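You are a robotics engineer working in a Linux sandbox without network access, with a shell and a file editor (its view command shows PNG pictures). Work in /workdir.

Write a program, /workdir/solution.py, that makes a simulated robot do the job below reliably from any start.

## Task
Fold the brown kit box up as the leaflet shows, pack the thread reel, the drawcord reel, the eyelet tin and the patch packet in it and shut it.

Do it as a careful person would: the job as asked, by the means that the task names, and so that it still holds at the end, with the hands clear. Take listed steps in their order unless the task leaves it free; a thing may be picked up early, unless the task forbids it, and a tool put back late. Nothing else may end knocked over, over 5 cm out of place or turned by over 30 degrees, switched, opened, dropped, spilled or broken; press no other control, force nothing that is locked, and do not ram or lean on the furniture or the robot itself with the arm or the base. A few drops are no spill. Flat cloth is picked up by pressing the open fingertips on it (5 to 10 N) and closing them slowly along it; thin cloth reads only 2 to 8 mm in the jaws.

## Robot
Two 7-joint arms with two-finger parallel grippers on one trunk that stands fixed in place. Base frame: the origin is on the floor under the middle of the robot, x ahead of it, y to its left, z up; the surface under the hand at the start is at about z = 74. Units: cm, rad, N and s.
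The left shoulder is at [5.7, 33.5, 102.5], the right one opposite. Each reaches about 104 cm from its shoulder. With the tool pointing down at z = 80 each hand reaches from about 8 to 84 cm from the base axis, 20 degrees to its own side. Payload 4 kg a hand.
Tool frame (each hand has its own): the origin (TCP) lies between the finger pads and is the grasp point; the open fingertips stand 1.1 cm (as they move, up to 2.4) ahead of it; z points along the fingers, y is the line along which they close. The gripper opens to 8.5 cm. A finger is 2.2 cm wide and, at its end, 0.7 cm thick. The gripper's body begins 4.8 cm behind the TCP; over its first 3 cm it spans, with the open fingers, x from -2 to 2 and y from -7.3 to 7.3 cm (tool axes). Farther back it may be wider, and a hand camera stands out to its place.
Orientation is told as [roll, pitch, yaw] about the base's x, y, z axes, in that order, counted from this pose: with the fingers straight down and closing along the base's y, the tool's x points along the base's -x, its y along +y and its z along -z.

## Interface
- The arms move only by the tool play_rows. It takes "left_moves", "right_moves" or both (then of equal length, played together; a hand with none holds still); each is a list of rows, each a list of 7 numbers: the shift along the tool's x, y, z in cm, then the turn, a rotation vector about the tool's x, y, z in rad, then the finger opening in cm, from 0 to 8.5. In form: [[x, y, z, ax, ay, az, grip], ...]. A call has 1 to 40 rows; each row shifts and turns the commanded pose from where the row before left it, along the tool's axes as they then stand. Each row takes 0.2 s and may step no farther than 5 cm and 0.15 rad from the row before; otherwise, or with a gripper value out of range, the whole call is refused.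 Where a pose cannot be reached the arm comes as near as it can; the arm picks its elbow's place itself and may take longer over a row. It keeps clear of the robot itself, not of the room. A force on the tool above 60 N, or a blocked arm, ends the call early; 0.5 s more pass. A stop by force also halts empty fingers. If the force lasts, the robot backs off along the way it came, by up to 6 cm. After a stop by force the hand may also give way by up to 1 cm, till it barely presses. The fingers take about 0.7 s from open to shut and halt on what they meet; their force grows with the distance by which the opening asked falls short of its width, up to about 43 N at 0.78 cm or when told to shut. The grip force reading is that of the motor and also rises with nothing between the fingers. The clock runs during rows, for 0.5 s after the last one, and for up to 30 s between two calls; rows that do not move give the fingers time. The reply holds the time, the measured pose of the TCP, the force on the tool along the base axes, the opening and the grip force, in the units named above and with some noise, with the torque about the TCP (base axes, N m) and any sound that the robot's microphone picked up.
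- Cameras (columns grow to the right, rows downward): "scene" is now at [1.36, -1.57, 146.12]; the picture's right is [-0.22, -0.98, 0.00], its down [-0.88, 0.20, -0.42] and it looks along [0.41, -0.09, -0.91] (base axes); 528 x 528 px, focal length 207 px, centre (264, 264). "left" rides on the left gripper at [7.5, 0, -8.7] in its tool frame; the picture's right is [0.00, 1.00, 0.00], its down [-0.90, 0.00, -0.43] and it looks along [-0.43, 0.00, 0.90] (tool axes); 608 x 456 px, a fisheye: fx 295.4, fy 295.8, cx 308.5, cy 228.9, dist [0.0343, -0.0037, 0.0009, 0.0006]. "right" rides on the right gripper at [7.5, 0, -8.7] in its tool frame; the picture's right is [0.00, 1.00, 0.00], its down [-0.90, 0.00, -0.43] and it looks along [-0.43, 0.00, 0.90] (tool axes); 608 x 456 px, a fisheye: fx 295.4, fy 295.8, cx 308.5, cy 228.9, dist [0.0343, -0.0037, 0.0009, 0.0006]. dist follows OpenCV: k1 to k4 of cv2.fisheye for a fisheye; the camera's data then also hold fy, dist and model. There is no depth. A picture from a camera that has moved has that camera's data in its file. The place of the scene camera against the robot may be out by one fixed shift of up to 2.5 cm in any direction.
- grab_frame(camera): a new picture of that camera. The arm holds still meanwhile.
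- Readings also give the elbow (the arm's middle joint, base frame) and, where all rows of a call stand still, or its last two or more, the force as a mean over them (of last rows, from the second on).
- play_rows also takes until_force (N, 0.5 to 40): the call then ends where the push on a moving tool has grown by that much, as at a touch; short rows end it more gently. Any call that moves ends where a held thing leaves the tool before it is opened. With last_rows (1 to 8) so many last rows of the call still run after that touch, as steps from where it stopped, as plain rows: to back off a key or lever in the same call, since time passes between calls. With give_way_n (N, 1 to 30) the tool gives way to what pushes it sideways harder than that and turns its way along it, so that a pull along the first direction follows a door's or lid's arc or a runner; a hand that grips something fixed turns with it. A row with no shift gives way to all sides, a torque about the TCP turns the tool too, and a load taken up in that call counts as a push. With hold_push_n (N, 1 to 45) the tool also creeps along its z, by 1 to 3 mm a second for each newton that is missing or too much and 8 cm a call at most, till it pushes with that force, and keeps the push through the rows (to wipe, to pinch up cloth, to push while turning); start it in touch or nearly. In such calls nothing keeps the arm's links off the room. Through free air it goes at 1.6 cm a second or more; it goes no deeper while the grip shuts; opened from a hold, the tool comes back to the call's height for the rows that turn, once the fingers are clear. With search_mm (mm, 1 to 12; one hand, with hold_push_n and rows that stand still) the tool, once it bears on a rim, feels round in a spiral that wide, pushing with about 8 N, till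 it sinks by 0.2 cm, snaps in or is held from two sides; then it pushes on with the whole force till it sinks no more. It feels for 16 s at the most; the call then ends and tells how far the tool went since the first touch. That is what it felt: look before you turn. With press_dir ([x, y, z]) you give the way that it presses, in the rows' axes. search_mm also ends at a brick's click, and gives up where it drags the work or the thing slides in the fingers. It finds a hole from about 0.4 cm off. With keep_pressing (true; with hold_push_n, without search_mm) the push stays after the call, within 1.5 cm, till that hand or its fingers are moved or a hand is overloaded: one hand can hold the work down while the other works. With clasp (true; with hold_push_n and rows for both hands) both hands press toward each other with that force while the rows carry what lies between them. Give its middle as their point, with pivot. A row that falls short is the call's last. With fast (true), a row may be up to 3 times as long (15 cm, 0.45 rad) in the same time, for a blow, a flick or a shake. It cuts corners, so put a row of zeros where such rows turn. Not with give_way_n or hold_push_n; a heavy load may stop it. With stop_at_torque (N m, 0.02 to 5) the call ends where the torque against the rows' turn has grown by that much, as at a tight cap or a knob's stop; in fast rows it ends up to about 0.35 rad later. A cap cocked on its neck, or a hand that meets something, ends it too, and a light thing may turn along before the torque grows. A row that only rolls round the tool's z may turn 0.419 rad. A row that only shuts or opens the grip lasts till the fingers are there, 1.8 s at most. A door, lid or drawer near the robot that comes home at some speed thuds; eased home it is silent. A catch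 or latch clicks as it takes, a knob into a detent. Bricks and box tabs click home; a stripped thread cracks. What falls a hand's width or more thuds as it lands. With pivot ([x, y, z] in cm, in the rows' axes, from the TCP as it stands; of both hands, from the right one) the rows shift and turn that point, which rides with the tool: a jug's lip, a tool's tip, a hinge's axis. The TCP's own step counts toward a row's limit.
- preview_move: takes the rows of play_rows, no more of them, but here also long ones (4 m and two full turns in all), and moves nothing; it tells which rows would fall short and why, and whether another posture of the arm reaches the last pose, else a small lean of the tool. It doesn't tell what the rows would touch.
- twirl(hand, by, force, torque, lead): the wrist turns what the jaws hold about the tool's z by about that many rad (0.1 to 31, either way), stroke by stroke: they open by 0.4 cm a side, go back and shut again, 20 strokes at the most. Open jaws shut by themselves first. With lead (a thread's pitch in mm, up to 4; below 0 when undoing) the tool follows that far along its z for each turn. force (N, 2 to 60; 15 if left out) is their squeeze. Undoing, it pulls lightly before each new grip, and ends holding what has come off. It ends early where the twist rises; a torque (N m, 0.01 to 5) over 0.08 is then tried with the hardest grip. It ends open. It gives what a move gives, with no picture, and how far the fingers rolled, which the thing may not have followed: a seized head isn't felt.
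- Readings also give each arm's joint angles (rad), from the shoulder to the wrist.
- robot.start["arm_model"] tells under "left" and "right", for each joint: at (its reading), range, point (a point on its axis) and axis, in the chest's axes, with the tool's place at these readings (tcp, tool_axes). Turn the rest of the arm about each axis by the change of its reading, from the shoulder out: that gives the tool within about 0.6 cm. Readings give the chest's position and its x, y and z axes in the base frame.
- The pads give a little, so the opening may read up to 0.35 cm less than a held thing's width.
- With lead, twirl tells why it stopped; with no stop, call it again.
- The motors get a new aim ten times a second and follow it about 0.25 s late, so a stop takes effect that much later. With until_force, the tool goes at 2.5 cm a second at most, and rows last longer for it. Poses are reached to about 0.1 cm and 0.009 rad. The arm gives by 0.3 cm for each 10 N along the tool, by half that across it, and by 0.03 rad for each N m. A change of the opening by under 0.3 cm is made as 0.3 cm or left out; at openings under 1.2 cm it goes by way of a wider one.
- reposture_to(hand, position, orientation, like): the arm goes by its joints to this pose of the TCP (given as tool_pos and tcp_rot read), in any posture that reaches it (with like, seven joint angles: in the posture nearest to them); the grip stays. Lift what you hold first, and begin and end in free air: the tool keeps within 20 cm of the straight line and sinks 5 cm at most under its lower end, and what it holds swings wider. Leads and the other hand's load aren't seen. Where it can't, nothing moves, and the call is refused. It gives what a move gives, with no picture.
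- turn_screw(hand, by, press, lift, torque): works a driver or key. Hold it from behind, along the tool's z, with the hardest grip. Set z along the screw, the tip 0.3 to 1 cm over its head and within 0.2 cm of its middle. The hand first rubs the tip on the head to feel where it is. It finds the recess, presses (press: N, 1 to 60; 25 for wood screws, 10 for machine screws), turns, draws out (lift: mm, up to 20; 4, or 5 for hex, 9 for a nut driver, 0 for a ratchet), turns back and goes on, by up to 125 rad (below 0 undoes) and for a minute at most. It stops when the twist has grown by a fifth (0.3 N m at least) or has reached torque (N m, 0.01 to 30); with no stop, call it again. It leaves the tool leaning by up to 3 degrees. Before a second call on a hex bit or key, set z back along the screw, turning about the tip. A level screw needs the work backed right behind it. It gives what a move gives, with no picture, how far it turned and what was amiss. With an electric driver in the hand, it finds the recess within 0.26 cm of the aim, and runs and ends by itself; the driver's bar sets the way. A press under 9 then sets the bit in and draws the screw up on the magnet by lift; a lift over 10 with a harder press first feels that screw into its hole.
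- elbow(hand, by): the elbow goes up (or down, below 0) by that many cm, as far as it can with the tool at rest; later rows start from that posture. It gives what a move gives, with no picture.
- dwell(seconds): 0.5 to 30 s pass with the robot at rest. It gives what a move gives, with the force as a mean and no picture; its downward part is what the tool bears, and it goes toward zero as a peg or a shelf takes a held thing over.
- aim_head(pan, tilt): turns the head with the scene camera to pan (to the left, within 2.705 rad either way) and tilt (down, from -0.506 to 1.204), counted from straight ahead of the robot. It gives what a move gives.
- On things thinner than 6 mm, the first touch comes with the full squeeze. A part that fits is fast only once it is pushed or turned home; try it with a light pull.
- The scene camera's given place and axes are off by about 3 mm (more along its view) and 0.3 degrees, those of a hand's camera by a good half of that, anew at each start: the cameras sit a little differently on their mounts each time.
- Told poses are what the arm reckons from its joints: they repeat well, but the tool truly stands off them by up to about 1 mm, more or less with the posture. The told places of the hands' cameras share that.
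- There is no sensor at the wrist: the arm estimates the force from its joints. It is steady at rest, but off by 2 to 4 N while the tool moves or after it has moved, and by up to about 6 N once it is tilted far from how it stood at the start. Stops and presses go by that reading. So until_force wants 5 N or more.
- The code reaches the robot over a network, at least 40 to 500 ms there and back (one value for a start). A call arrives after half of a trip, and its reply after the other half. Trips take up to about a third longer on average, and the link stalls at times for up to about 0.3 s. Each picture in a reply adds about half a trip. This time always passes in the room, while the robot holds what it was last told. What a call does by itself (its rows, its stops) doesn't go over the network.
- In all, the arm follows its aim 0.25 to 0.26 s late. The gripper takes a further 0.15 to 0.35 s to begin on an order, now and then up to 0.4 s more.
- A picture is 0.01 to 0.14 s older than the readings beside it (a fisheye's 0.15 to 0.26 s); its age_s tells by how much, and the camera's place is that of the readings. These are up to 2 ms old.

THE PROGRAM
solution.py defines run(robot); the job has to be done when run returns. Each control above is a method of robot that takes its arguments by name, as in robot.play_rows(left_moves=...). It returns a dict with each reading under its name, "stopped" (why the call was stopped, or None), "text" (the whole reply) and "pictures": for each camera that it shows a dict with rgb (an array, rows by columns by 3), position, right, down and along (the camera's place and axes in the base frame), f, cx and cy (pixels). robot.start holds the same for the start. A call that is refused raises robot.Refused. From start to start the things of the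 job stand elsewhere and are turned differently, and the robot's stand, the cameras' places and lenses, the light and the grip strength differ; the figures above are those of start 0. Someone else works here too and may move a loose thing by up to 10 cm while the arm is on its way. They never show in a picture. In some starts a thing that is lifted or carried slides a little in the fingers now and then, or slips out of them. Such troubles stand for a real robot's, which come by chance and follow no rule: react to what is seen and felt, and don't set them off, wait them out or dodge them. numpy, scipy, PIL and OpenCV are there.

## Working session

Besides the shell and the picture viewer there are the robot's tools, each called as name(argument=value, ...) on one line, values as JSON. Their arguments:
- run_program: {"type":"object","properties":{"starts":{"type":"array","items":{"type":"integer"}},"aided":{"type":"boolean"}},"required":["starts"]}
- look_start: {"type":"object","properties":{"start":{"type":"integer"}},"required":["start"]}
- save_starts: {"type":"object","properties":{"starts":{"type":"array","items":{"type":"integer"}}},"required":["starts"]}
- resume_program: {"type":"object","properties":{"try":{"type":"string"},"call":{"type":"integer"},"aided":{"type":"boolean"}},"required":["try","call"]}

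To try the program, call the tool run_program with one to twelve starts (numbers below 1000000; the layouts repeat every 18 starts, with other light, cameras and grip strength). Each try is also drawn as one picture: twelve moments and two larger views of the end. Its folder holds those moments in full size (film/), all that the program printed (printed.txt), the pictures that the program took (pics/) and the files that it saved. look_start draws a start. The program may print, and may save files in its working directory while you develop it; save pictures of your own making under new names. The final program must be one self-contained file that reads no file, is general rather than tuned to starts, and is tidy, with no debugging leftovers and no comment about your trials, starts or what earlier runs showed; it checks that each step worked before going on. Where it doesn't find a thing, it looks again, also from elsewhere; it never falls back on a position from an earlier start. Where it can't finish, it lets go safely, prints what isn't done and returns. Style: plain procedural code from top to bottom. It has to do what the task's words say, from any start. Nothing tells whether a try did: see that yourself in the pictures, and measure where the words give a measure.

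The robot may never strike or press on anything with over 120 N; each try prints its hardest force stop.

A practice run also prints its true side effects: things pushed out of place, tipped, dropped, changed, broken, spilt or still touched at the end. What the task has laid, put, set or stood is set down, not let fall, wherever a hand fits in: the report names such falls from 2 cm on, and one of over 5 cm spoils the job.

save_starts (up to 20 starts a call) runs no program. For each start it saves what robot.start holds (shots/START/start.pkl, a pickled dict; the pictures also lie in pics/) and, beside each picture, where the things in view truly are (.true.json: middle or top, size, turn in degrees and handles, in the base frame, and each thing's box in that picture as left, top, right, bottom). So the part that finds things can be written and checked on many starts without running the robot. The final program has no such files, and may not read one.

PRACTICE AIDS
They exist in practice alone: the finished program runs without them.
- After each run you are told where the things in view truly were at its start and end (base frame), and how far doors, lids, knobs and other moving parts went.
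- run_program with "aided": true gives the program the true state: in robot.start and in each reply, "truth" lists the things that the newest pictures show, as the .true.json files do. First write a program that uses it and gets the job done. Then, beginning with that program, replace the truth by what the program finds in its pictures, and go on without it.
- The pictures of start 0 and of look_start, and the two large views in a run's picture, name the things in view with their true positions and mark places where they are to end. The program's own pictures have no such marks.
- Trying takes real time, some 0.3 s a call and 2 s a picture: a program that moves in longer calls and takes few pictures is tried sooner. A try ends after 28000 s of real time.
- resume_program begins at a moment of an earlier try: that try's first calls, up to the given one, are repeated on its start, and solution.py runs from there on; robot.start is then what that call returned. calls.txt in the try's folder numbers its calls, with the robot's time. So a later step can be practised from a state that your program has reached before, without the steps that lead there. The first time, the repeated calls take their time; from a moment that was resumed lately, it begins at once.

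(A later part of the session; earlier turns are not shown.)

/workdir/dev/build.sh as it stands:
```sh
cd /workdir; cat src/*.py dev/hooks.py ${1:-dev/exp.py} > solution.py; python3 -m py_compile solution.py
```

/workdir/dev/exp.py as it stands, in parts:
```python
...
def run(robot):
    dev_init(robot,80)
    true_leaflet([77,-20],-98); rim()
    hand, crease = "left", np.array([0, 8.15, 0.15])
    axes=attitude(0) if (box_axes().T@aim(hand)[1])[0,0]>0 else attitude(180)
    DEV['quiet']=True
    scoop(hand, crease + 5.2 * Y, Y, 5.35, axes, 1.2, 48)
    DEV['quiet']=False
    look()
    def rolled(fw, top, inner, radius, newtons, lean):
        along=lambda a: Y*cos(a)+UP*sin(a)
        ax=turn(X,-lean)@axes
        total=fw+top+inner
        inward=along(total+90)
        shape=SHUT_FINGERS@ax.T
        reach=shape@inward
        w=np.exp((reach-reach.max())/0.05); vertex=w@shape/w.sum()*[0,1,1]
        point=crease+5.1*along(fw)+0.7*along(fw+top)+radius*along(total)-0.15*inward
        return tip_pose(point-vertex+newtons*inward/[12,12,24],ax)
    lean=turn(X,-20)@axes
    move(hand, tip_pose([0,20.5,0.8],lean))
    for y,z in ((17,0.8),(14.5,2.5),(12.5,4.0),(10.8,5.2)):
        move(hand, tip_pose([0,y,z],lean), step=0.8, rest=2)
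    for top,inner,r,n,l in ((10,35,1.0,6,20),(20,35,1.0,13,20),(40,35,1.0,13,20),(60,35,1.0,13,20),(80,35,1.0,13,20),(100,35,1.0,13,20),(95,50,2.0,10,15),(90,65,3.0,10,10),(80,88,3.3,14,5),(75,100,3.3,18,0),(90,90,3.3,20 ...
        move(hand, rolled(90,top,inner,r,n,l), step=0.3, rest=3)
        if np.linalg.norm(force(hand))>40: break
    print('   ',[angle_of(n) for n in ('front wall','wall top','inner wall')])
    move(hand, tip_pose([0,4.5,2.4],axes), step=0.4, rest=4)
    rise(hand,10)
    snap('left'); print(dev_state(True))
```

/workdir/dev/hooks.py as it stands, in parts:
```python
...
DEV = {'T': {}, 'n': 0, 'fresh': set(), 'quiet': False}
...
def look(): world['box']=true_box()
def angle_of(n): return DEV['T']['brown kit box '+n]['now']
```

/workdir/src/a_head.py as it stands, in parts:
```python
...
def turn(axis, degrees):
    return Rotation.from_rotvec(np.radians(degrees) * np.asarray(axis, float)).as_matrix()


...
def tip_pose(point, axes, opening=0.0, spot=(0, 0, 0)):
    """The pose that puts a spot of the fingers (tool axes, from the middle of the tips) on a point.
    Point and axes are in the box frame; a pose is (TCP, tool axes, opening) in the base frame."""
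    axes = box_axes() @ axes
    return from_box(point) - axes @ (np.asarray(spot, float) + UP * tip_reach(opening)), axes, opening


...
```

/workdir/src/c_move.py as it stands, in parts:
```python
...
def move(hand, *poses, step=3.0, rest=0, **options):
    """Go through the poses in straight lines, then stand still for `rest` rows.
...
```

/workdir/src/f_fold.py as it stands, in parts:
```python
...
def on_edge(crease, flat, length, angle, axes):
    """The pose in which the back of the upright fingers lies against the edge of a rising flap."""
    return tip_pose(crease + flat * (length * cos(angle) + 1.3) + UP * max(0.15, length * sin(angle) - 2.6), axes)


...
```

resume_program(try="017_start2", call=80, aided=true)

```text
start 2: the program ran to its end; ended at 303 s after 27 calls; force stops 0; side effects: kit box is still touched; picture: runs/026_start2/film.png
truly, at the start (base frame, cm): brown kit box middle [44.1, -22.2, 74.1], turned 178.0 degrees; thread reel middle [36.9, 2.9, 75.6], turned 80.0 degrees; brown kit box inside top [44.1, -22.3, 74.3], turned 178.0 degrees; drawcord reel middle [48.8, 15.1, 75.2], turned 59.0 degrees; eyelet tin middle [37.3, 10.6, 75.0], turned -76.0 degrees; patch packet middle [49.5, 2.9, 75.1], turned -96.0 degrees; red long-sleeved top middle [69.1, 29.3, 76.4], its own corners (two of the hem, then the upper outer ends) [[70.4, 38.9, 74.5], [77.9, 20.7, 74.3], [71.6, 25.0, 74.8], [63.6, 28.7, 74.3]], the middle of its top edge [75.7, 31.7, 74.1], 20% lying open; brown kit box left side middle [54.3, -22.4, 74.1], turned to -0.0 degrees (shut 90.0, open 0.0); brown kit box left front ear middle [54.6, -11.7, 74.1], turned to -0.0 degrees (shut 90.0, open 0.0); brown kit box front wall middle [44.4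, -11.4, 74.1], turned to -0.0 degrees (shut 90.0, open 0.0); brown kit box inner wall middle [44.6, -5.7, 74.1], turned to 0.0 degrees (shut 90.0, open 0.0); brown kit box wall top middle [44.5, -8.6, 74.1], turned to -0.0 degrees (shut 90.0, open 0.0); brown kit box left back ear middle [54.0, -33.1, 74.1], turned to 0.0 degrees (shut 90.0, open 0.0); brown kit box back wall middle [43.8, -32.9, 74.1], turned to -0.0 degrees (shut 90.0, open 0.0); brown kit box right side middle [33.9, -21.9, 74.1], turned to -0.0 degrees (shut 90.0, open 0.0); brown kit box right front ear middle [34.2, -11.2, 74.1], turned to -0.0 degrees (shut 90.0, open 0.0)
truly, at the end (base frame, cm): brown kit box middle [45.1, -23.3, 74.1], turned 177.0 degrees; thread reel middle [36.9, 2.9, 75.6], turned 80.0 degrees; brown kit box inside top [45.1, -23.4, 74.3], turned 177.0 degrees; drawcord reel middle [48.8, 15.1, 75.2], turned 59.0 degrees; eyelet tin middle [37.3, 10.6, 75.0], turned -76.0 degrees; patch packet middle [49.5, 2.9, 75.1], turned -96.0 degrees; brown kit box right back ear middle [40.0, -30.7, 76.6], turned to 92.8 degrees (shut 90.0, open 0.0); brown kit box left back ear middle [49.4, -31.3, 76.7], turned to 91.6 degrees (shut 90.0, open 0.0); brown kit box right side middle [37.5, -22.9, 76.7], turned to 91.9 degrees (shut 90.0, open 0.0); brown kit box left side middle [52.7, -23.7, 76.7], turned to 91.0 degrees (shut 90.0, open 0.0); brown kit box back wall middle [44.5, -34.0, 74.1], turned to 0.0 degrees (shut 90.0, open 0.0); brown kit box right front ear middle [40.8, -15.5, 76.6], turned to 95.5 degrees (shut 90.0, open 0.0); brown kit box left front ear middle [50.2, -15.9, 76.7], turned to 94.5 degrees (shut 90.0, open 0.0); brown kit box front wall middle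 [45.7, -12.6, 74.2], turned to 0.0 degrees (shut 90.0, open 0.0); brown kit box inner wall middle [45.9, -7.9, 76.2], turned to 54.3 degrees (shut 90.0, open 0.0); brown kit box wall top middle [45.8, -9.7, 74.2], turned to -0.2 degrees (shut 90.0, open 0.0)
truly, parts that move: brown kit box left side turns from 90 (shut) to 0 (open) degrees: -0 at the start, -0 to 91 on the way, 91 at the end; brown kit box left front ear turns from 90 (shut) to 0 (open) degrees: -0 at the start, -0 to 94.6 on the way, 94.5 at the end; brown kit box front wall turns from 90 (shut) to 0 (open) degrees: -0 at the start, -0.1 to 11.9 on the way, 0 at the end; brown kit box inner wall turns from 90 (shut) to 0 (open) degrees: 0 at the start, 0 to 101.5 on the way, 54.3 at the end; brown kit box wall top turns from 90 (shut) to 0 (open) degrees: -0 at the start, -0.4 to 13.8 on the way, -0.2 at the end; brown kit box left back ear turns from 90 (shut) to 0 (open) degrees: 0 at the start, 0 to 91.7 on the way, 91.6 at the end; brown kit box back wall turns from 90 (shut) to 0 (open) degrees: -0 at the start, -0 to -0 on the way, 0 at the end; brown kit box right side turns from 90 (shut) to 0 (open) degrees: -0 at the start, -0 to 91.9 on the way, 91.9 at the end
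#88  l[ 0.16 20.39  0.88] F[-1. -1. -1.] w0.0 Rs=92 Ls=91 Rfe=96 Lfe=95 Rbe=93 Lbe=92 IW=16 box=[ 44.7 -22.7  74.1  -3.    0. ]
#89  l[ 0.51 18.58  0.81] F[-1. 24.  8.] w0.0 box=[ 44.9 -23.1  74.1  -3.    0. ]
#90  l[ 0.63 14.58  4.08] F[-2. 10. 28.] w0.0 IW=76 box=[ 45.  -23.7  74.1  -3.    0. ]
#91  l[ 0.13 12.46  4.13] F[0. 0. 0.] w0.0 WT=9 IW=96
#92  l[ 0.1  10.75  5.23] F[-1.  1.  1.] w0.0 FW=12 WT=10 IW=102
#93  l[0.17 7.55 6.34] F[-2. -0.  3.] w0.0 FW=0 WT=-0 IW=54
#94  l[0.12 7.04 5.96] F[-2.  0.  1.] w0.0 box=[ 45.  -23.5  74.1  -3.    0. ]
#95  l[0.12 6.08 5.82] F[-0. -0.  3.] w0.0
#96  l[0.12 6.1  5.37] F[-0. -0.  0.] w0.0
#97  l[0.14 5.71 4.5 ] F[0. 1. 2.] w0.0
#98  l[0.18 5.97 4.04] F[-0. -1.  3.] w0.0
#99  l[0.15 5.45 3.18] F[ 0. -2.  3.] w0.0
#100  l[0.18 5.44 2.12] F[-3. -1.  2.] w0.0
#101  l[0.17 6.38 1.62] F[-1. -2.  2.] w0.0
#102  l[0.14 7.21 1.46] F[-1. -2.  3.] w0.0 box=[ 45.1 -23.3  74.1  -3.    0. ]
#103  l[0.14 7.68 0.23] F[ 0. -3.  5.] w0.0
#104  l[0.02 8.21 0.23] F[ 1. -4.  3.] w0.0
    [0.0, -0.2, 54.3]
#105  l[0.12 4.53 2.39] F[-2. -2.  2.] w0.0
#106 rise:291 l[0.1  4.54 9.99] F[ 0. -2.  2.] w0.0
#107 snap:594 grab_frame [taken: ]
 Rs=92 Ls=91 Rfe=96 Lfe=94 Rbe=93 Lbe=92 FW=0 WT=-0 IW=54 BW=0 box=[ 45.1 -23.3  74.1  -3.    0. ]
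```

```bash
cd /workdir && python - <<'E'
s=open('dev/exp.py').read()
a=s.index("    lean=turn(X,-20)@axes"); b=s.index("    for top,inner,r,n,l in")
s=s[:a]+'''    for bs in ((0,10,20,30),(40,50)): move(hand, *[on_edge(crease, Y, 10.55, b, axes) for b in bs], step=1.0, rest=2)
    for fw,l in ((35,10),(55,20),(75,20)):
        move(hand, rolled(fw,12,40,1.0,4,l), step=0.6, rest=2)
'''+s[b:]
open('dev/exp.py','w').write(s)
E
sh dev/build.sh && python -c "import solution"
```

```text
(no output)
```

resume_program(try="017_start2", call=80, aided=true)

```text
start 2: the program ran to its end; ended at 303 s after 27 calls; force stops 0; side effects: kit box is still touched; picture: runs/027_start2/film.png
truly, at the start (base frame, cm): brown kit box middle [44.1, -22.2, 74.1], turned 178.0 degrees; thread reel middle [36.9, 2.9, 75.6], turned 80.0 degrees; brown kit box inside top [44.1, -22.3, 74.3], turned 178.0 degrees; drawcord reel middle [48.8, 15.1, 75.2], turned 59.0 degrees; eyelet tin middle [37.3, 10.6, 75.0], turned -76.0 degrees; patch packet middle [49.5, 2.9, 75.1], turned -96.0 degrees; red long-sleeved top middle [69.1, 29.3, 76.4], its own corners (two of the hem, then the upper outer ends) [[70.4, 38.9, 74.5], [77.9, 20.7, 74.3], [71.6, 25.0, 74.8], [63.6, 28.7, 74.3]], the middle of its top edge [75.7, 31.7, 74.1], 20% lying open; brown kit box left side middle [54.3, -22.4, 74.1], turned to -0.0 degrees (shut 90.0, open 0.0); brown kit box left front ear middle [54.6, -11.7, 74.1], turned to -0.0 degrees (shut 90.0, open 0.0); brown kit box front wall middle [44.4, -11.4, 74.1], turned to -0.0 degrees (shut 90.0, open 0.0); brown kit box inner wall middle [44.6, -5.7, 74.1], turned to 0.0 degrees (shut 90.0, open 0.0); brown kit box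 wall top middle [44.5, -8.6, 74.1], turned to -0.0 degrees (shut 90.0, open 0.0); brown kit box left back ear middle [54.0, -33.1, 74.1], turned to 0.0 degrees (shut 90.0, open 0.0); brown kit box back wall middle [43.8, -32.9, 74.1], turned to -0.0 degrees (shut 90.0, open 0.0); brown kit box right side middle [33.9, -21.9, 74.1], turned to -0.0 degrees (shut 90.0, open 0.0); brown kit box right front ear middle [34.2, -11.2, 74.1], turned to -0.0 degrees (shut 90.0, open 0.0)
truly, at the end (base frame, cm): brown kit box middle [44.8, -22.6, 74.1], turned 178.0 degrees; thread reel middle [36.9, 2.9, 75.6], turned 80.0 degrees; brown kit box inside top [44.8, -22.8, 74.3], turned 178.0 degrees; drawcord reel middle [48.8, 15.1, 75.2], turned 59.0 degrees; eyelet tin middle [37.3, 10.6, 75.0], turned -76.0 degrees; patch packet middle [49.5, 2.9, 75.1], turned -96.0 degrees; brown kit box right back ear middle [39.8, -30.1, 76.6], turned to 93.0 degrees (shut 90.0, open 0.0); brown kit box left back ear middle [49.3, -30.6, 76.6], turned to 91.7 degrees (shut 90.0, open 0.0); brown kit box right side middle [37.3, -22.3, 76.7], turned to 91.9 degrees (shut 90.0, open 0.0); brown kit box back wall middle [44.4, -33.3, 74.1], turned to 0.0 degrees (shut 90.0, open 0.0); brown kit box left side middle [52.4, -22.9, 76.7], turned to 91.0 degrees (shut 90.0, open 0.0); brown kit box left front ear middle [49.8, -15.2, 76.7], turned to 94.6 degrees (shut 90.0, open 0.0); brown kit box right front ear middle [40.5, -14.9, 76.6], turned to 95.5 degrees (shut 90.0, open 0.0); brown kit box front wall middle [45.3, -11.9, 74.2], turned to 1.3 degrees (shut 90.0, open 0.0); brown kit box inner wall middle [45.5, -7.2, 76.3], turned to 53.2 degrees (shut 90.0, open 0.0); brown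 kit box wall top middle [45.4, -9.0, 74.3], turned to -0.2 degrees (shut 90.0, open 0.0)
truly, parts that move: brown kit box left side turns from 90 (shut) to 0 (open) degrees: -0 at the start, -0 to 91 on the way, 91 at the end; brown kit box left front ear turns from 90 (shut) to 0 (open) degrees: -0 at the start, -0 to 94.6 on the way, 94.6 at the end; brown kit box front wall turns from 90 (shut) to 0 (open) degrees: -0 at the start, -0 to 15.7 on the way, 1.3 at the end; brown kit box inner wall turns from 90 (shut) to 0 (open) degrees: 0 at the start, 0 to 100.1 on the way, 53.2 at the end; brown kit box wall top turns from 90 (shut) to 0 (open) degrees: -0 at the start, -0.4 to 14.1 on the way, -0.2 at the end; brown kit box left back ear turns from 90 (shut) to 0 (open) degrees: 0 at the start, 0 to 91.7 on the way, 91.7 at the end; brown kit box back wall turns from 90 (shut) to 0 (open) degrees: -0 at the start, -0 to -0 on the way, 0 at the end; brown kit box right side turns from 90 (shut) to 0 (open) degrees: -0 at the start, -0 to 91.9 on the way, 91.9 at the end
#88  l[ 0.09 18.75  2.82] F[-1.  4.  2.] w0.0 Rs=92 Ls=91 Rfe=96 Lfe=95 Rbe=93 Lbe=92 FW=2 WT=9 IW=33 box=[ 44.7 -22.7  74.1  -3.    0. ]
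#89  l[ 0.14 16.39  5.59] F[1. 2. 1.] w0.0 FW=16 WT=14 IW=44
#90  l[ 0.16 13.79  3.82] F[-1.  2.  4.] w0.0 FW=3 WT=12 IW=92
#91  l[ 0.19 11.81  5.05] F[-1.  1.  2.] w0.0 FW=14 WT=11 IW=100
#92  l[0.16 9.21 6.34] F[-2. -1.  2.] w0.0 FW=1 WT=-0 IW=53
#93  l[0.16 7.52 6.36] F[-1.  2.  3.] w0.0
#94  l[0.15 7.04 6.  ] F[-2.  0.  0.] w0.0
#95  l[0.18 6.05 5.8 ] F[-0. -0.  2.] w0.0
#96  l[0.12 6.06 5.35] F[-1. -0.  4.] w0.0
#97  l[0.13 5.63 4.53] F[1. 1. 4.] w0.0
#98  l[0.13 5.92 4.07] F[-2. -2.  2.] w0.0
#99  l[0.16 5.43 3.16] F[-1. -2.  2.] w0.0
#100  l[0.17 5.36 2.11] F[-1. -1.  2.] w0.0
#101  l[0.1  6.37 1.6 ] F[-0. -2.  0.] w0.0 box=[ 44.8 -22.6  74.1  -2.    0. ]
#102  l[0.19 7.22 1.5 ] F[-1.  0.  2.] w0.0
#103  l[0.14 7.59 0.25] F[-1. -2.  5.] w0.0
#104  l[0.13 8.27 0.26] F[ 1. -3.  4.] w0.0
    [1.3, -0.2, 53.2]
#105  l[0.11 4.47 2.48] F[-0. -1.  1.] w0.0
#106 rise:291 l[0.1  4.5  9.82] F[ 1. -3.  3.] w0.0
#107 snap:594 grab_frame [taken: ]
 Rs=92 Ls=91 Rfe=96 Lfe=95 Rbe=93 Lbe=92 FW=1 WT=-0 IW=53 BW=0 box=[ 44.8 -22.6  74.1  -2.    0. ]
```

```bash
cd /workdir && python - <<'E'
s=open('dev/exp.py').read()
a=s.index("    for bs in"); b=s.index("    for top,inner,r,n,l in")
s=s[:a]+'''    move(hand, *[on_edge(crease, Y, 10.55, b, axes) for b in range(0,91,10)], step=1.5, rest=2)
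    for fw,r,l in ((80,3.3,10),(85,2.0,20)):
        move(hand, rolled(fw,10,40,r,3,l), step=0.6, rest=2)
'''+s[b:]
open('dev/exp.py','w').write(s)
E
sh dev/build.sh && python -c "import solution"
```

```text
(no output)
```

resume_program(try="017_start2", call=80, aided=true)

```text
start 2: the program ran to its end; ended at 300 s after 25 calls; force stops 0; side effects: kit box is still touched; picture: runs/028_start2/film.png
truly, at the start (base frame, cm): brown kit box middle [44.1, -22.2, 74.1], turned 178.0 degrees; thread reel middle [36.9, 2.9, 75.6], turned 80.0 degrees; brown kit box inside top [44.1, -22.3, 74.3], turned 178.0 degrees; drawcord reel middle [48.8, 15.1, 75.2], turned 59.0 degrees; eyelet tin middle [37.3, 10.6, 75.0], turned -76.0 degrees; patch packet middle [49.5, 2.9, 75.1], turned -96.0 degrees; red long-sleeved top middle [69.1, 29.3, 76.4], its own corners (two of the hem, then the upper outer ends) [[70.4, 38.9, 74.5], [77.9, 20.7, 74.3], [71.6, 25.0, 74.8], [63.6, 28.7, 74.3]], the middle of its top edge [75.7, 31.7, 74.1], 20% lying open; brown kit box left side middle [54.3, -22.4, 74.1], turned to -0.0 degrees (shut 90.0, open 0.0); brown kit box left front ear middle [54.6, -11.7, 74.1], turned to -0.0 degrees (shut 90.0, open 0.0); brown kit box front wall middle [44.4, -11.4, 74.1], turned to -0.0 degrees (shut 90.0, open 0.0); brown kit box inner wall middle [44.6, -5.7, 74.1], turned to 0.0 degrees (shut 90.0, open 0.0); brown kit box wall top middle [44.5, -8.6, 74.1], turned to -0.0 degrees (shut 90.0, open 0.0); brown kit box left back ear middle [54.0, -33.1, 74.1], turned to 0.0 degrees (shut 90.0, open 0.0); brown kit box back wall middle [43.8, -32.9, 74.1], turned to -0.0 degrees (shut 90.0, open 0.0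); brown kit box right side middle [33.9, -21.9, 74.1], turned to -0.0 degrees (shut 90.0, open 0.0); brown kit box right front ear middle [34.2, -11.2, 74.1], turned to -0.0 degrees (shut 90.0, open 0.0)
truly, at the end (base frame, cm): brown kit box middle [44.9, -21.9, 74.1], turned 178.0 degrees; thread reel middle [36.9, 2.9, 75.6], turned 80.0 degrees; brown kit box inside top [44.8, -22.0, 74.3], turned 178.0 degrees; drawcord reel middle [48.8, 15.1, 75.2], turned 59.0 degrees; eyelet tin middle [37.3, 10.6, 75.0], turned -76.0 degrees; patch packet middle [49.5, 2.9, 75.1], turned -96.0 degrees; brown kit box right back ear middle [39.9, -29.4, 76.6], turned to 92.9 degrees (shut 90.0, open 0.0); brown kit box left back ear middle [49.3, -29.8, 76.6], turned to 91.6 degrees (shut 90.0, open 0.0); brown kit box back wall middle [44.5, -32.6, 74.2], turned to 0.0 degrees (shut 90.0, open 0.0); brown kit box right side middle [37.3, -21.6, 76.7], turned to 91.8 degrees (shut 90.0, open 0.0); brown kit box left side middle [52.5, -22.1, 76.7], turned to 91.0 degrees (shut 90.0, open 0.0); brown kit box inner wall middle [45.2, -12.7, 79.9], turned to 80.6 degrees (shut 90.0, open 0.0); brown kit box wall top middle [45.2, -10.5, 78.5], turned to 21.6 degrees (shut 90.0, open 0.0); brown kit box left front ear middle [49.8, -14.2, 76.6], turned to 89.1 degrees (shut 90.0, open 0.0); brown kit box right front ear middle [40.5, -13.9, 76.6], turned to 89.7 degrees (shut 90.0, open 0.0); brown kit box front wall middle [45.2, -12.1, 76.2], turned to 52.2 degrees (shut 90.0, open 0.0)
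truly, parts that move: brown kit box left side turns from 90 (shut) to 0 (open) degrees: -0 at the start, -0 to 91.1 on the way, 91 at the end; brown kit box left front ear turns from 90 (shut) to 0 (open) degrees: -0 at the start, -0 to 94.6 on the way, 89.1 at the end; brown kit box front wall turns from 90 (shut) to 0 (open) degrees: -0 at the start, -0 to 90.7 on the way, 52.2 at the end; brown kit box inner wall turns from 90 (shut) to 0 (open) degrees: 0 at the start, 0 to 140.4 on the way, 80.6 at the end; brown kit box wall top turns from 90 (shut) to 0 (open) degrees: -0 at the start, -0.4 to 43.1 on the way, 21.6 at the end; brown kit box left back ear turns from 90 (shut) to 0 (open) degrees: 0 at the start, 0 to 91.7 on the way, 91.6 at the end; brown kit box back wall turns from 90 (shut) to 0 (open) degrees: -0 at the start, -0 to -0 on the way, 0 at the end; brown kit box right side turns from 90 (shut) to 0 (open) degrees: -0 at the start, -0 to 92 on the way, 91.8 at the end
#88  l[0.17 9.37 8.23] F[-0.  0.  4.] w0.0 Rs=92 Ls=91 Rfe=96 Lfe=95 Rbe=93 Lbe=92 FW=60 WT=14 IW=54 box=[ 44.7 -22.7  74.1  -3.    0. ]
#89  l[0.14 7.58 8.13] F[-0.  1.  4.] w0.0 FW=73 WT=12 IW=52
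#90  l[0.2  7.5  7.42] F[-1.  0.  5.] w0.0 FW=72 WT=13 IW=61
#91  l[0.21 7.46 6.69] F[-1. -0.  4.] w0.0 FW=69 IW=78
#92  l[0.2  7.02 6.28] F[-1. -0.  6.] w0.0 FW=72 IW=86
#93  l[0.21 6.   6.04] F[-1. -0.  6.] w0.0 FW=82 WT=11 IW=88
#94  l[0.21 5.98 5.63] F[-1. -0.  6.] w0.0 IW=97
#95  l[0.23 5.51 5.05] F[-2.  0.  8.] w0.0 FW=89 IW=110
#96  l[0.2  5.64 4.72] F[-0. -4. 11.] w0.0 Lfe=94 FW=85 IW=118
#97  l[0.21 5.07 3.73] F[-1. -5.  9.] w0.0 Rfe=94 Lfe=93 FW=90 WT=10 IW=130
#98  l[0.14 5.05 2.56] F[-1. -3.  7.] w0.0 Rfe=90 Lfe=90 FW=91 WT=10 IW=140
#99  l[0.15 5.29 2.29] F[  3. -13.   7.] w0.0 WT=19 IW=138 box=[ 44.8 -22.6  74.1  -2.    0. ]
#100  l[0.04 6.13 1.99] F[  2. -17.   3.] w0.0 WT=31 IW=133 box=[ 44.8 -22.1  74.1  -2.    0. ]
#101  l[0.06 6.29 1.67] F[  0. -17.  17.] w0.0 WT=42 IW=128
#102  l[0.01 6.54 1.7 ] F[  2. -22.  16.] w0.0 WT=43 box=[ 44.8 -21.9  74.1  -2.    0. ]
    [90.6, 43.1, 127.6]
#103  l[0.14 4.49 2.53] F[ 0. -2.  3.] w0.0 FW=84 WT=29 IW=105
#104 rise:291 l[0.17 4.48 9.92] F[-0. -4.  2.] w0.0 Lfe=89 FW=52 WT=22 IW=81
#105 snap:594 grab_frame [taken: ]
 Rs=92 Ls=91 Rfe=90 Lfe=89 Rbe=93 Lbe=92 FW=52 WT=22 IW=81 BW=0 box=[ 44.9 -21.9  74.1  -2.    0. ]
```

```bash
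cd /workdir && python - <<'E'
s=open('dev/exp.py').read()
a=s.index("    for fw,r,l in"); b=s.index("    for top,inner,r,n,l in")
s=s[:a]+'''    lean=turn(X,-20)@axes
    move(hand, tip_pose([0,7.4,8.3],axes), step=1.0, rest=2)
    move(hand, tip_pose([0,12,8.3],lean), tip_pose([0,16,6.5],lean), tip_pose([0,15,4.5],lean),step=1.5, rest=2)
    for y in (12,9.0): move(hand, tip_pose([0,y,4.5],lean),step=1.0, rest=2)
'''+s[b:]
s=s.replace("((10,35,1.0,6,20),(20,35,1.0,13,20),","((0,25,0.8,6,20),(15,35,0.8,12,20),(25,35,0.8,14,20),").replace("1.0,13,20","0.8,14,20")
open('dev/exp.py','w').write(s)
E
sh dev/build.sh && python -c "import solution"
```

```text
(no output)
```

resume_program(try="017_start2", call=80, aided=true)

```text
start 2: the program ran to its end; ended at 295 s after 23 calls; force stops 0; side effects: kit box is still touched; kit box inner is still touched; picture: runs/029_start2/film.png
truly, at the start (base frame, cm): brown kit box middle [44.1, -22.2, 74.1], turned 178.0 degrees; thread reel middle [36.9, 2.9, 75.6], turned 80.0 degrees; brown kit box inside top [44.1, -22.3, 74.3], turned 178.0 degrees; drawcord reel middle [48.8, 15.1, 75.2], turned 59.0 degrees; eyelet tin middle [37.3, 10.6, 75.0], turned -76.0 degrees; patch packet middle [49.5, 2.9, 75.1], turned -96.0 degrees; red long-sleeved top middle [69.1, 29.3, 76.4], its own corners (two of the hem, then the upper outer ends) [[70.4, 38.9, 74.5], [77.9, 20.7, 74.3], [71.6, 25.0, 74.8], [63.6, 28.7, 74.3]], the middle of its top edge [75.7, 31.7, 74.1], 20% lying open; brown kit box left side middle [54.3, -22.4, 74.1], turned to -0.0 degrees (shut 90.0, open 0.0); brown kit box left front ear middle [54.6, -11.7, 74.1], turned to -0.0 degrees (shut 90.0, open 0.0); brown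 kit box front wall middle [44.4, -11.4, 74.1], turned to -0.0 degrees (shut 90.0, open 0.0); brown kit box inner wall middle [44.6, -5.7, 74.1], turned to 0.0 degrees (shut 90.0, open 0.0); brown kit box wall top middle [44.5, -8.6, 74.1], turned to -0.0 degrees (shut 90.0, open 0.0); brown kit box left back ear middle [54.0, -33.1, 74.1], turned to 0.0 degrees (shut 90.0, open 0.0); brown kit box back wall middle [43.8, -32.9, 74.1], turned to -0.0 degrees (shut 90.0, open 0.0); brown kit box right side middle [33.9, -21.9, 74.1], turned to -0.0 degrees (shut 90.0, open 0.0); brown kit box right front ear middle [34.2, -11.2, 74.1], turned to -0.0 degrees (shut 90.0, open 0.0)
truly, at the end (base frame, cm): brown kit box middle [45.0, -23.4, 74.1], turned 177.0 degrees; thread reel middle [36.9, 2.9, 75.6], turned 80.0 degrees; brown kit box inside top [45.0, -23.6, 74.3], turned 177.0 degrees; drawcord reel middle [48.8, 15.1, 75.2], turned 59.0 degrees; eyelet tin middle [37.3, 10.6, 75.0], turned -76.0 degrees; patch packet middle [49.5, 2.9, 75.1], turned -96.0 degrees; brown kit box inner wall middle [45.4, -16.9, 80.4], turned to 20.0 degrees (shut 90.0, open 0.0); brown kit box wall top middle [45.5, -14.3, 79.3], turned to 63.0 degrees (shut 90.0, open 0.0); brown kit box right back ear middle [39.8, -30.8, 76.6], turned to 92.9 degrees (shut 90.0, open 0.0); brown kit box left back ear middle [49.3, -31.4, 76.6], turned to 91.6 degrees (shut 90.0, open 0.0); brown kit box front wall middle [45.5, -14.6, 76.6], turned to 76.3 degrees (shut 90.0, open 0.0); brown kit box right side middle [37.4, -22.9, 76.7], turned to 91.5 degrees (shut 90.0, open 0.0); brown kit box left side middle [52.6, -23.8, 76.7], turned to 91.0 degrees (shut 90.0, open 0.0); brown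 kit box back wall middle [44.4, -34.1, 74.2], turned to 0.1 degrees (shut 90.0, open 0.0); brown kit box left front ear middle [50.1, -16.1, 76.6], turned to 94.6 degrees (shut 90.0, open 0.0); brown kit box lid middle [43.8, -44.3, 74.2], turned to -0.1 degrees (shut 90.0, open 0.0)
truly, parts that move: brown kit box left side turns from 90 (shut) to 0 (open) degrees: -0 at the start, -0 to 91.5 on the way, 91 at the end; brown kit box left front ear turns from 90 (shut) to 0 (open) degrees: -0 at the start, -0 to 135.5 on the way, 94.6 at the end; brown kit box front wall turns from 90 (shut) to 0 (open) degrees: -0 at the start, -0 to 92 on the way, 76.3 at the end; brown kit box inner wall turns from 90 (shut) to 0 (open) degrees: 0 at the start, 0 to 53.9 on the way, 20 at the end; brown kit box wall top turns from 90 (shut) to 0 (open) degrees: -0 at the start, -0.4 to 87.4 on the way, 63 at the end; brown kit box left back ear turns from 90 (shut) to 0 (open) degrees: 0 at the start, 0 to 91.7 on the way, 91.6 at the end; brown kit box back wall turns from 90 (shut) to 0 (open) degrees: -0 at the start, -0 to 0.1 on the way, 0.1 at the end; brown kit box right side turns from 90 (shut) to 0 (open) degrees: -0 at the start, -0 to 91.9 on the way, 91.5 at the end
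#88  l[0.17 9.37 8.23] F[-0.  0.  4.] w0.0 Rs=92 Ls=91 Rfe=96 Lfe=95 Rbe=93 Lbe=92 FW=60 WT=14 IW=54 box=[ 44.7 -22.7  74.1  -3.    0. ]
#89  l[0.15 7.34 8.4 ] F[-0.  1.  2.] w0.0 FW=77 WT=11 IW=48
#90  l[ 0.15 14.91  4.51] F[-2. -1.  2.] w0.0 FW=38 WT=2 IW=26
#91  l[ 0.23 12.17  4.79] F[-1.  4.  9.] w0.0 FW=57 WT=4 IW=31
#92  l[0.17 9.   4.94] F[-1.  2.  9.] w0.0 FW=91 WT=2 IW=26
#93  l[0.23 8.63 5.54] F[-0.  4. -0.] w0.0 Lfe=96 WT=4
#94  l[0.26 8.35 5.55] F[-1. 14.  2.] w0.0 Rfe=115 Lfe=115 FW=92 WT=11
#95  l[0.3  8.25 5.56] F[-1. 16.  5.] w0.0 Rfe=117 Lfe=117 WT=13
#96  l[0.54 7.62 5.53] F[-0. 20.  6.] w0.0 Rfe=119 Lfe=119 WT=21 box=[ 45.  -23.3  74.1  -3.    0. ]
#97  l[0.56 7.48 5.5 ] F[-1. 20. 13.] w0.0 WT=28
#98  l[0.56 7.25 5.37] F[-4. 23. 19.] w0.0 Rs=91 Ls=90 Rfe=133 Lfe=133 WT=60
#99  l[0.56 7.18 5.34] F[-4. 21. 25.] w0.0 Rfe=134 Lfe=134 WT=67
#100  l[0.59 7.07 5.31] F[-9. 33. 40.] w0.0 Rfe=136 Lfe=134 WT=78 IW=14
    [92.0, 78.2, 14.3]
#101  l[0.93 4.75 5.2 ] F[-1. 16. 41.] w0.0 Ls=92 Lfe=136 WT=87 IW=4
#102 rise:291 l[0.12 4.48 7.21] F[0. 1. 3.] w0.0 Rfe=97 Lfe=96 FW=76 WT=63 IW=20
#103 snap:594 grab_frame Rfe=96 Lfe=95 [taken: ]
 Rs=92 Ls=91 Rfe=96 Lfe=95 Rbe=93 Lbe=92 FW=76 WT=63 IW=20 BW=0 box=[ 45.  -23.4  74.1  -3.    0. ]
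```

```bash
cd /workdir; python - <<'E'
s=open('dev/exp.py').read()
a=s.index("    lean=turn(X,-20)"); b=s.index("        move(hand, rolled(90,top")
s=s[:a]+'''    lean=turn(X,-35)@axes
    move(hand, tip_pose([0,7.4,8.3],axes), step=1.0, rest=2)
    move(hand, tip_pose([0,12,8.3],lean), tip_pose([0,14.5,6.2],lean),step=1.5, rest=2)
    for y in (11,8.6): move(hand, tip_pose([0,y,6.3],lean),step=1.0, rest=2)
    for top,inner,r,n,l in ((14,30,0.8,8,35),(35,35,0.8,9,35),(55,35,0.9,9,30),(75,35,1.0,9,25),(100,35,1.1,9,20),(95,50,2.0,8,15),(90,65,3.0,8,10),(80,88,3.3,12,5),(75,100,3.3,16,0),(90,90,3.3,18,0),(90,90,3.3,26,0)):
'''+s[b:]
open('dev/exp.py','w').write(s)
E
sh dev/build.sh && python -c "import solution"
```

```text
(no output)
```

resume_program(try="017_start2", call=80, aided=true)

```text
start 2: the program ran to its end; ended at 303 s after 26 calls; force stops 0; side effects: kit box is still touched; picture: runs/030_start2/film.png
truly, at the start (base frame, cm): brown kit box middle [44.1, -22.2, 74.1], turned 178.0 degrees; thread reel middle [36.9, 2.9, 75.6], turned 80.0 degrees; brown kit box inside top [44.1, -22.3, 74.3], turned 178.0 degrees; drawcord reel middle [48.8, 15.1, 75.2], turned 59.0 degrees; eyelet tin middle [37.3, 10.6, 75.0], turned -76.0 degrees; patch packet middle [49.5, 2.9, 75.1], turned -96.0 degrees; red long-sleeved top middle [69.1, 29.3, 76.4], its own corners (two of the hem, then the upper outer ends) [[70.4, 38.9, 74.5], [77.9, 20.7, 74.3], [71.6, 25.0, 74.8], [63.6, 28.7, 74.3]], the middle of its top edge [75.7, 31.7, 74.1], 20% lying open; brown kit box left side middle [54.3, -22.4, 74.1], turned to -0.0 degrees (shut 90.0, open 0.0); brown kit box left front ear middle [54.6, -11.7, 74.1], turned to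 -0.0 degrees (shut 90.0, open 0.0); brown kit box front wall middle [44.4, -11.4, 74.1], turned to -0.0 degrees (shut 90.0, open 0.0); brown kit box inner wall middle [44.6, -5.7, 74.1], turned to 0.0 degrees (shut 90.0, open 0.0); brown kit box wall top middle [44.5, -8.6, 74.1], turned to -0.0 degrees (shut 90.0, open 0.0); brown kit box left back ear middle [54.0, -33.1, 74.1], turned to 0.0 degrees (shut 90.0, open 0.0); brown kit box back wall middle [43.8, -32.9, 74.1], turned to -0.0 degrees (shut 90.0, open 0.0); brown kit box right side middle [33.9, -21.9, 74.1], turned to -0.0 degrees (shut 90.0, open 0.0); brown kit box right front ear middle [34.2, -11.2, 74.1], turned to -0.0 degrees (shut 90.0, open 0.0)
truly, at the end (base frame, cm): brown kit box middle [44.9, -22.3, 74.1], turned 178.0 degrees; thread reel middle [36.9, 2.9, 75.6], turned 80.0 degrees; brown kit box inside top [44.9, -22.4, 74.3], turned 178.0 degrees; drawcord reel middle [48.8, 15.1, 75.2], turned 59.0 degrees; eyelet tin middle [37.3, 10.6, 75.0], turned -76.0 degrees; patch packet middle [49.5, 2.9, 75.1], turned -96.0 degrees; brown kit box right back ear middle [39.8, -29.7, 76.6], turned to 93.0 degrees (shut 90.0, open 0.0); brown kit box left back ear middle [49.3, -30.2, 76.7], turned to 91.7 degrees (shut 90.0, open 0.0); brown kit box inner wall middle [45.2, -13.2, 80.3], turned to 35.8 degrees (shut 90.0, open 0.0); brown kit box back wall middle [44.5, -33.0, 74.1], turned to 0.1 degrees (shut 90.0, open 0.0); brown kit box right side middle [37.3, -22.0, 76.7], turned to 91.4 degrees (shut 90.0, open 0.0); brown kit box left side middle [52.5, -22.5, 76.7], turned to 90.6 degrees (shut 90.0, open 0.0); brown kit box wall top middle [45.3, -11.1, 78.5], turned to 56.6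 degrees (shut 90.0, open 0.0); brown kit box left front ear middle [49.9, -14.6, 76.7], turned to 89.2 degrees (shut 90.0, open 0.0); brown kit box right front ear middle [40.5, -14.2, 76.6], turned to 89.6 degrees (shut 90.0, open 0.0); brown kit box front wall middle [45.2, -12.5, 76.2], turned to 51.9 degrees (shut 90.0, open 0.0)
truly, parts that move: brown kit box left side turns from 90 (shut) to 0 (open) degrees: -0 at the start, -0 to 91 on the way, 90.6 at the end; brown kit box left front ear turns from 90 (shut) to 0 (open) degrees: -0 at the start, -0 to 113.8 on the way, 89.2 at the end; brown kit box front wall turns from 90 (shut) to 0 (open) degrees: -0 at the start, -0 to 91.4 on the way, 51.9 at the end; brown kit box inner wall turns from 90 (shut) to 0 (open) degrees: 0 at the start, 0 to 63.4 on the way, 35.8 at the end; brown kit box wall top turns from 90 (shut) to 0 (open) degrees: -0 at the start, -0.4 to 96.6 on the way, 56.6 at the end; brown kit box left back ear turns from 90 (shut) to 0 (open) degrees: 0 at the start, 0 to 91.7 on the way, 91.7 at the end; brown kit box back wall turns from 90 (shut) to 0 (open) degrees: -0 at the start, -0 to 0.1 on the way, 0.1 at the end; brown kit box right side turns from 90 (shut) to 0 (open) degrees: -0 at the start, -0 to 91.9 on the way, 91.4 at the end
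#88  l[0.17 9.37 8.23] F[-0.  0.  4.] w0.0 Rs=92 Ls=91 Rfe=96 Lfe=95 Rbe=93 Lbe=92 FW=60 WT=14 IW=54 box=[ 44.7 -22.7  74.1  -3.    0. ]
#89  l[0.15 7.34 8.4 ] F[-0.  1.  2.] w0.0 FW=77 WT=11 IW=48
#90  l[ 0.11 14.45  6.27] F[-2. -2.  1.] w0.0 FW=41 WT=2 IW=27
#91  l[ 0.13 10.99  6.32] F[-0.  2.  1.] w0.0 FW=65 WT=3 IW=29
#92  l[0.17 8.58 6.43] F[-2.  1.  4.] w0.0 FW=86
#93  l[0.18 7.74 6.24] F[-3.  6.  6.] w0.0 Rfe=102 Lfe=102 FW=91 WT=11 IW=36
#94  l[0.35 6.64 6.41] F[-1.  6.  8.] w0.0 Rfe=114 Lfe=114 WT=27 IW=40
#95  l[0.34 6.31 6.12] F[2. 4. 9.] w0.0 Rfe=112 Lfe=112 WT=40 IW=43
#96  l[0.27 5.4  5.31] F[0. 1. 9.] w0.0 Rfe=104 Lfe=104 WT=62 IW=44
#97  l[0.24 5.47 4.47] F[ 1. -0.  8.] w0.0 Rfe=92 Lfe=91 FW=87 WT=86 IW=43
#98  l[0.2  5.06 3.52] F[ 0. -4.  6.] w0.0 Rfe=91 Lfe=90 FW=88 WT=92 IW=49
#99  l[0.16 4.86 2.49] F[-1. -3.  7.] w0.0 IW=58
#100  l[0.16 5.29 2.11] F[  1. -13.   6.] w0.0 Rfe=90 FW=89 WT=97 IW=63 box=[ 44.8 -22.6  74.1  -2.    0. ]
#101  l[0.1  5.69 2.21] F[  2. -19.   7.] w0.0 box=[ 44.8 -22.4  74.1  -2.    0. ]
#102  l[0.1  5.72 2.21] F[ -1. -19.  24.] w0.0
#103  l[0.1  5.79 2.22] F[  1. -29.  21.] w0.0
    [88.8, 96.3, 63.4]
#104  l[0.16 4.4  2.42] F[ 1. -1.  2.] w0.0 FW=87 WT=86 IW=50 box=[ 44.9 -22.2  74.1  -2.    0. ]
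#105 rise:291 l[0.13 4.47 9.91] F[0. 0. 1.] w0.0 FW=52 WT=57 IW=36
#106 snap:594 grab_frame [taken: ]
 Rs=91 Ls=91 Rfe=90 Lfe=89 Rbe=93 Lbe=92 FW=52 WT=57 IW=36 BW=0 box=[ 44.9 -22.3  74.1  -2.    0. ]
```

```bash
cd /workdir; python - <<'E'
s=open('dev/exp.py').read()
s=s.replace(",(80,88,3.3,12,5),(75,100,3.3,16,0),(90,90,3.3,18,0),(90,90,3.3,26,0))",")")
s=s.replace("    print('   ',","""    look()
    for y,z in ((5.2,2.0),(5.9,2.3),(6.5,2.7),(7.0,3.0),(7.4,3.2),(7.7,3.3),(7.7,2.6),(7.5,2.0),(7.1,1.5),(6.7,1.1),(7.5,0.8)):
        move(hand, tip_pose([0,y,z],axes), step=0.2, rest=3)
        print('   ',[angle_of(n) for n in ('front wall','wall top','inner wall')])
    print('   ',""")
s=s.replace("    DEV['quiet']=False\n    look()","    look()",1).replace("    look()\n    for y,z in ((5.2","    look(); DEV['quiet']=False\n    for y,z in ((5.2")
open('dev/exp.py','w').write(s)
E
sh dev/build.sh && python -c "import solution"
```

```text
(no output)
```

resume_program(try="017_start2", call=80, aided=true)

```text
start 2: the program ran to its end; ended at 317 s after 33 calls; force stops 0; side effects: kit box is still touched; picture: runs/031_start2/film.png
truly, at the start (base frame, cm): brown kit box middle [44.1, -22.2, 74.1], turned 178.0 degrees; thread reel middle [36.9, 2.9, 75.6], turned 80.0 degrees; brown kit box inside top [44.1, -22.3, 74.3], turned 178.0 degrees; drawcord reel middle [48.8, 15.1, 75.2], turned 59.0 degrees; eyelet tin middle [37.3, 10.6, 75.0], turned -76.0 degrees; patch packet middle [49.5, 2.9, 75.1], turned -96.0 degrees; red long-sleeved top middle [69.1, 29.3, 76.4], its own corners (two of the hem, then the upper outer ends) [[70.4, 38.9, 74.5], [77.9, 20.7, 74.3], [71.6, 25.0, 74.8], [63.6, 28.7, 74.3]], the middle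 of its top edge [75.7, 31.7, 74.1], 20% lying open; brown kit box left side middle [54.3, -22.4, 74.1], turned to -0.0 degrees (shut 90.0, open 0.0); brown kit box left front ear middle [54.6, -11.7, 74.1], turned to -0.0 degrees (shut 90.0, open 0.0); brown kit box front wall middle [44.4, -11.4, 74.1], turned to -0.0 degrees (shut 90.0, open 0.0); brown kit box inner wall middle [44.6, -5.7, 74.1], turned to 0.0 degrees (shut 90.0, open 0.0); brown kit box wall top middle [44.5, -8.6, 74.1], turned to -0.0 degrees (shut 90.0, open 0.0); brown kit box left back ear middle [54.0, -33.1, 74.1], turned to 0.0 degrees (shut 90.0, open 0.0); brown kit box back wall middle [43.8, -32.9, 74.1], turned to -0.0 degrees (shut 90.0, open 0.0); brown kit box right side middle [33.9, -21.9, 74.1], turned to -0.0 degrees (shut 90.0, open 0.0); brown kit box right front ear middle [34.2, -11.2, 74.1], turned to -0.0 degrees (shut 90.0, open 0.0)
truly, at the end (base frame, cm): brown kit box middle [44.9, -22.2, 74.1], turned 178.0 degrees; thread reel middle [36.9, 2.9, 75.6], turned 80.0 degrees; brown kit box inside top [44.9, -22.4, 74.3], turned 178.0 degrees; drawcord reel middle [48.8, 15.1, 75.2], turned 59.0 degrees; eyelet tin middle [37.3, 10.6, 75.0], turned -76.0 degrees; patch packet middle [49.5, 2.9, 75.1], turned -96.0 degrees; brown kit box right back ear middle [39.9, -29.7, 76.6], turned to 93.0 degrees (shut 90.0, open 0.0); brown kit box left back ear middle [49.3, -30.1, 76.7], turned to 91.7 degrees (shut 90.0, open 0.0); brown kit box inner wall middle [45.3, -13.2, 80.2], turned to 37.1 degrees (shut 90.0, open 0.0); brown kit box back wall middle [44.5, -32.9, 74.2], turned to 0.2 degrees (shut 90.0, open 0.0); brown kit box right side middle [37.3, -21.9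, 76.7], turned to 91.4 degrees (shut 90.0, open 0.0); brown kit box left side middle [52.5, -22.5, 76.7], turned to 90.6 degrees (shut 90.0, open 0.0); brown kit box wall top middle [45.4, -11.0, 78.5], turned to 56.6 degrees (shut 90.0, open 0.0); brown kit box left front ear middle [49.9, -14.5, 76.7], turned to 89.2 degrees (shut 90.0, open 0.0); brown kit box right front ear middle [40.6, -14.2, 76.6], turned to 89.6 degrees (shut 90.0, open 0.0); brown kit box front wall middle [45.3, -12.5, 76.2], turned to 52.0 degrees (shut 90.0, open 0.0)
truly, parts that move: brown kit box left side turns from 90 (shut) to 0 (open) degrees: -0 at the start, -0 to 91 on the way, 90.6 at the end; brown kit box left front ear turns from 90 (shut) to 0 (open) degrees: -0 at the start, -0 to 113.8 on the way, 89.2 at the end; brown kit box front wall turns from 90 (shut) to 0 (open) degrees: -0 at the start, -0 to 91.4 on the way, 52 at the end; brown kit box inner wall turns from 90 (shut) to 0 (open) degrees: 0 at the start, 0 to 66.1 on the way, 37.1 at the end; brown kit box wall top turns from 90 (shut) to 0 (open) degrees: -0 at the start, -0.4 to 96.1 on the way, 56.6 at the end; brown kit box left back ear turns from 90 (shut) to 0 (open) degrees: 0 at the start, 0 to 91.7 on the way, 91.7 at the end; brown kit box back wall turns from 90 (shut) to 0 (open) degrees: -0 at the start, -0 to 0.2 on the way, 0.2 at the end; brown kit box right side turns from 90 (shut) to 0 (open) degrees: -0 at the start, -0 to 91.9 on the way, 91.4 at the end
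#100  l[0.08 4.9  2.23] F[ 0. -4.  4.] w0.0 Rs=92 Ls=91 Rfe=90 Lfe=90 Rbe=93 Lbe=92 FW=88 WT=92 IW=57 box=[ 44.8 -22.7  74.1  -2.    0. ]
    [88.4, 91.8, 57.2]
#101  l[0.   5.41 2.24] F[-0. -8.  2.] w0.0 Rfe=90 WT=95 IW=64
    [88.8, 95.2, 63.6]
#102  l[-0.09  5.67  2.69] F[ -0. -14.  -2.] w0.0 IW=65
    [88.8, 95.0, 65.1]
#103  l[-0.11  5.95  3.02] F[  2. -16.  -3.] w0.0 WT=94 IW=66 box=[ 44.9 -22.5  74.1  -2.    0. ]
    [88.8, 94.5, 65.8]
#104  l[-0.12  6.18  3.37] F[  1. -17.   1.] w0.0 box=[ 44.9 -22.3  74.1  -2.    0. ]
    [88.8, 94.0, 66.1]
#105  l[-0.13  6.36  3.53] F[  1. -19.  -1.] w0.0 WT=94 IW=65
    [88.7, 93.6, 64.8]
#106  l[-0.13  6.39  3.5 ] F[ -1. -16.   8.] w0.0 WT=95
    [88.8, 95.2, 64.9]
#107  l[-0.06  6.27  3.23] F[ -4. -14.  17.] w0.0
    [88.8, 95.6, 64.4]
#108  l[0.05 6.05 2.66] F[ -1. -13.  14.] w0.0
    [88.8, 95.7, 64.2]
#109  l[0.1  5.83 2.05] F[  0. -10.  12.] w0.0 WT=96 IW=64
    [88.8, 96.1, 63.7]
#110  l[0.11 5.82 2.07] F[  3. -22.  12.] w0.0
    [88.8, 96.0, 63.8]
    [88.8, 96.0, 63.8]
#111  l[0.13 4.49 2.52] F[ 0. -1.  1.] w0.0 FW=87 WT=84 IW=51
#112 rise:291 l[0.14 4.51 9.92] F[-2. -2.  1.] w0.0 FW=52 WT=57 IW=37
#113 snap:594 grab_frame [taken: ]
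 Rs=91 Ls=91 Rfe=90 Lfe=89 Rbe=93 Lbe=92 FW=52 WT=57 IW=37 BW=0 box=[ 44.9 -22.2  74.1  -2.    0. ]
```

```bash
cd /workdir && python - <<'E'
s=open('dev/exp.py').read()
s=s.replace("(90,65,3.0,8,10))","(90,55,3.3,5,10),(90,62,4.2,4,0))")
s=s.replace("((5.2,2.0),(5.9,2.3),(6.5,2.7),(7.0,3.0),(7.4,3.2),(7.7,3.3),(7.7,2.6),(7.5,2.0),(7.1,1.5),(6.7,1.1),(7.5,0.8))","((4.6,0.55),(5.3,0.75),(5.9,0.95),(6.5,1.15),(7.0,1.3),(7.5,1.4),(7.5,0.7),(7.0,0.4),(6.4,0.4),(7.8,0.4))")
open('dev/exp.py','w').write(s)
E
sh dev/build.sh && python -c "import solution"
```

```text
(no output)
```

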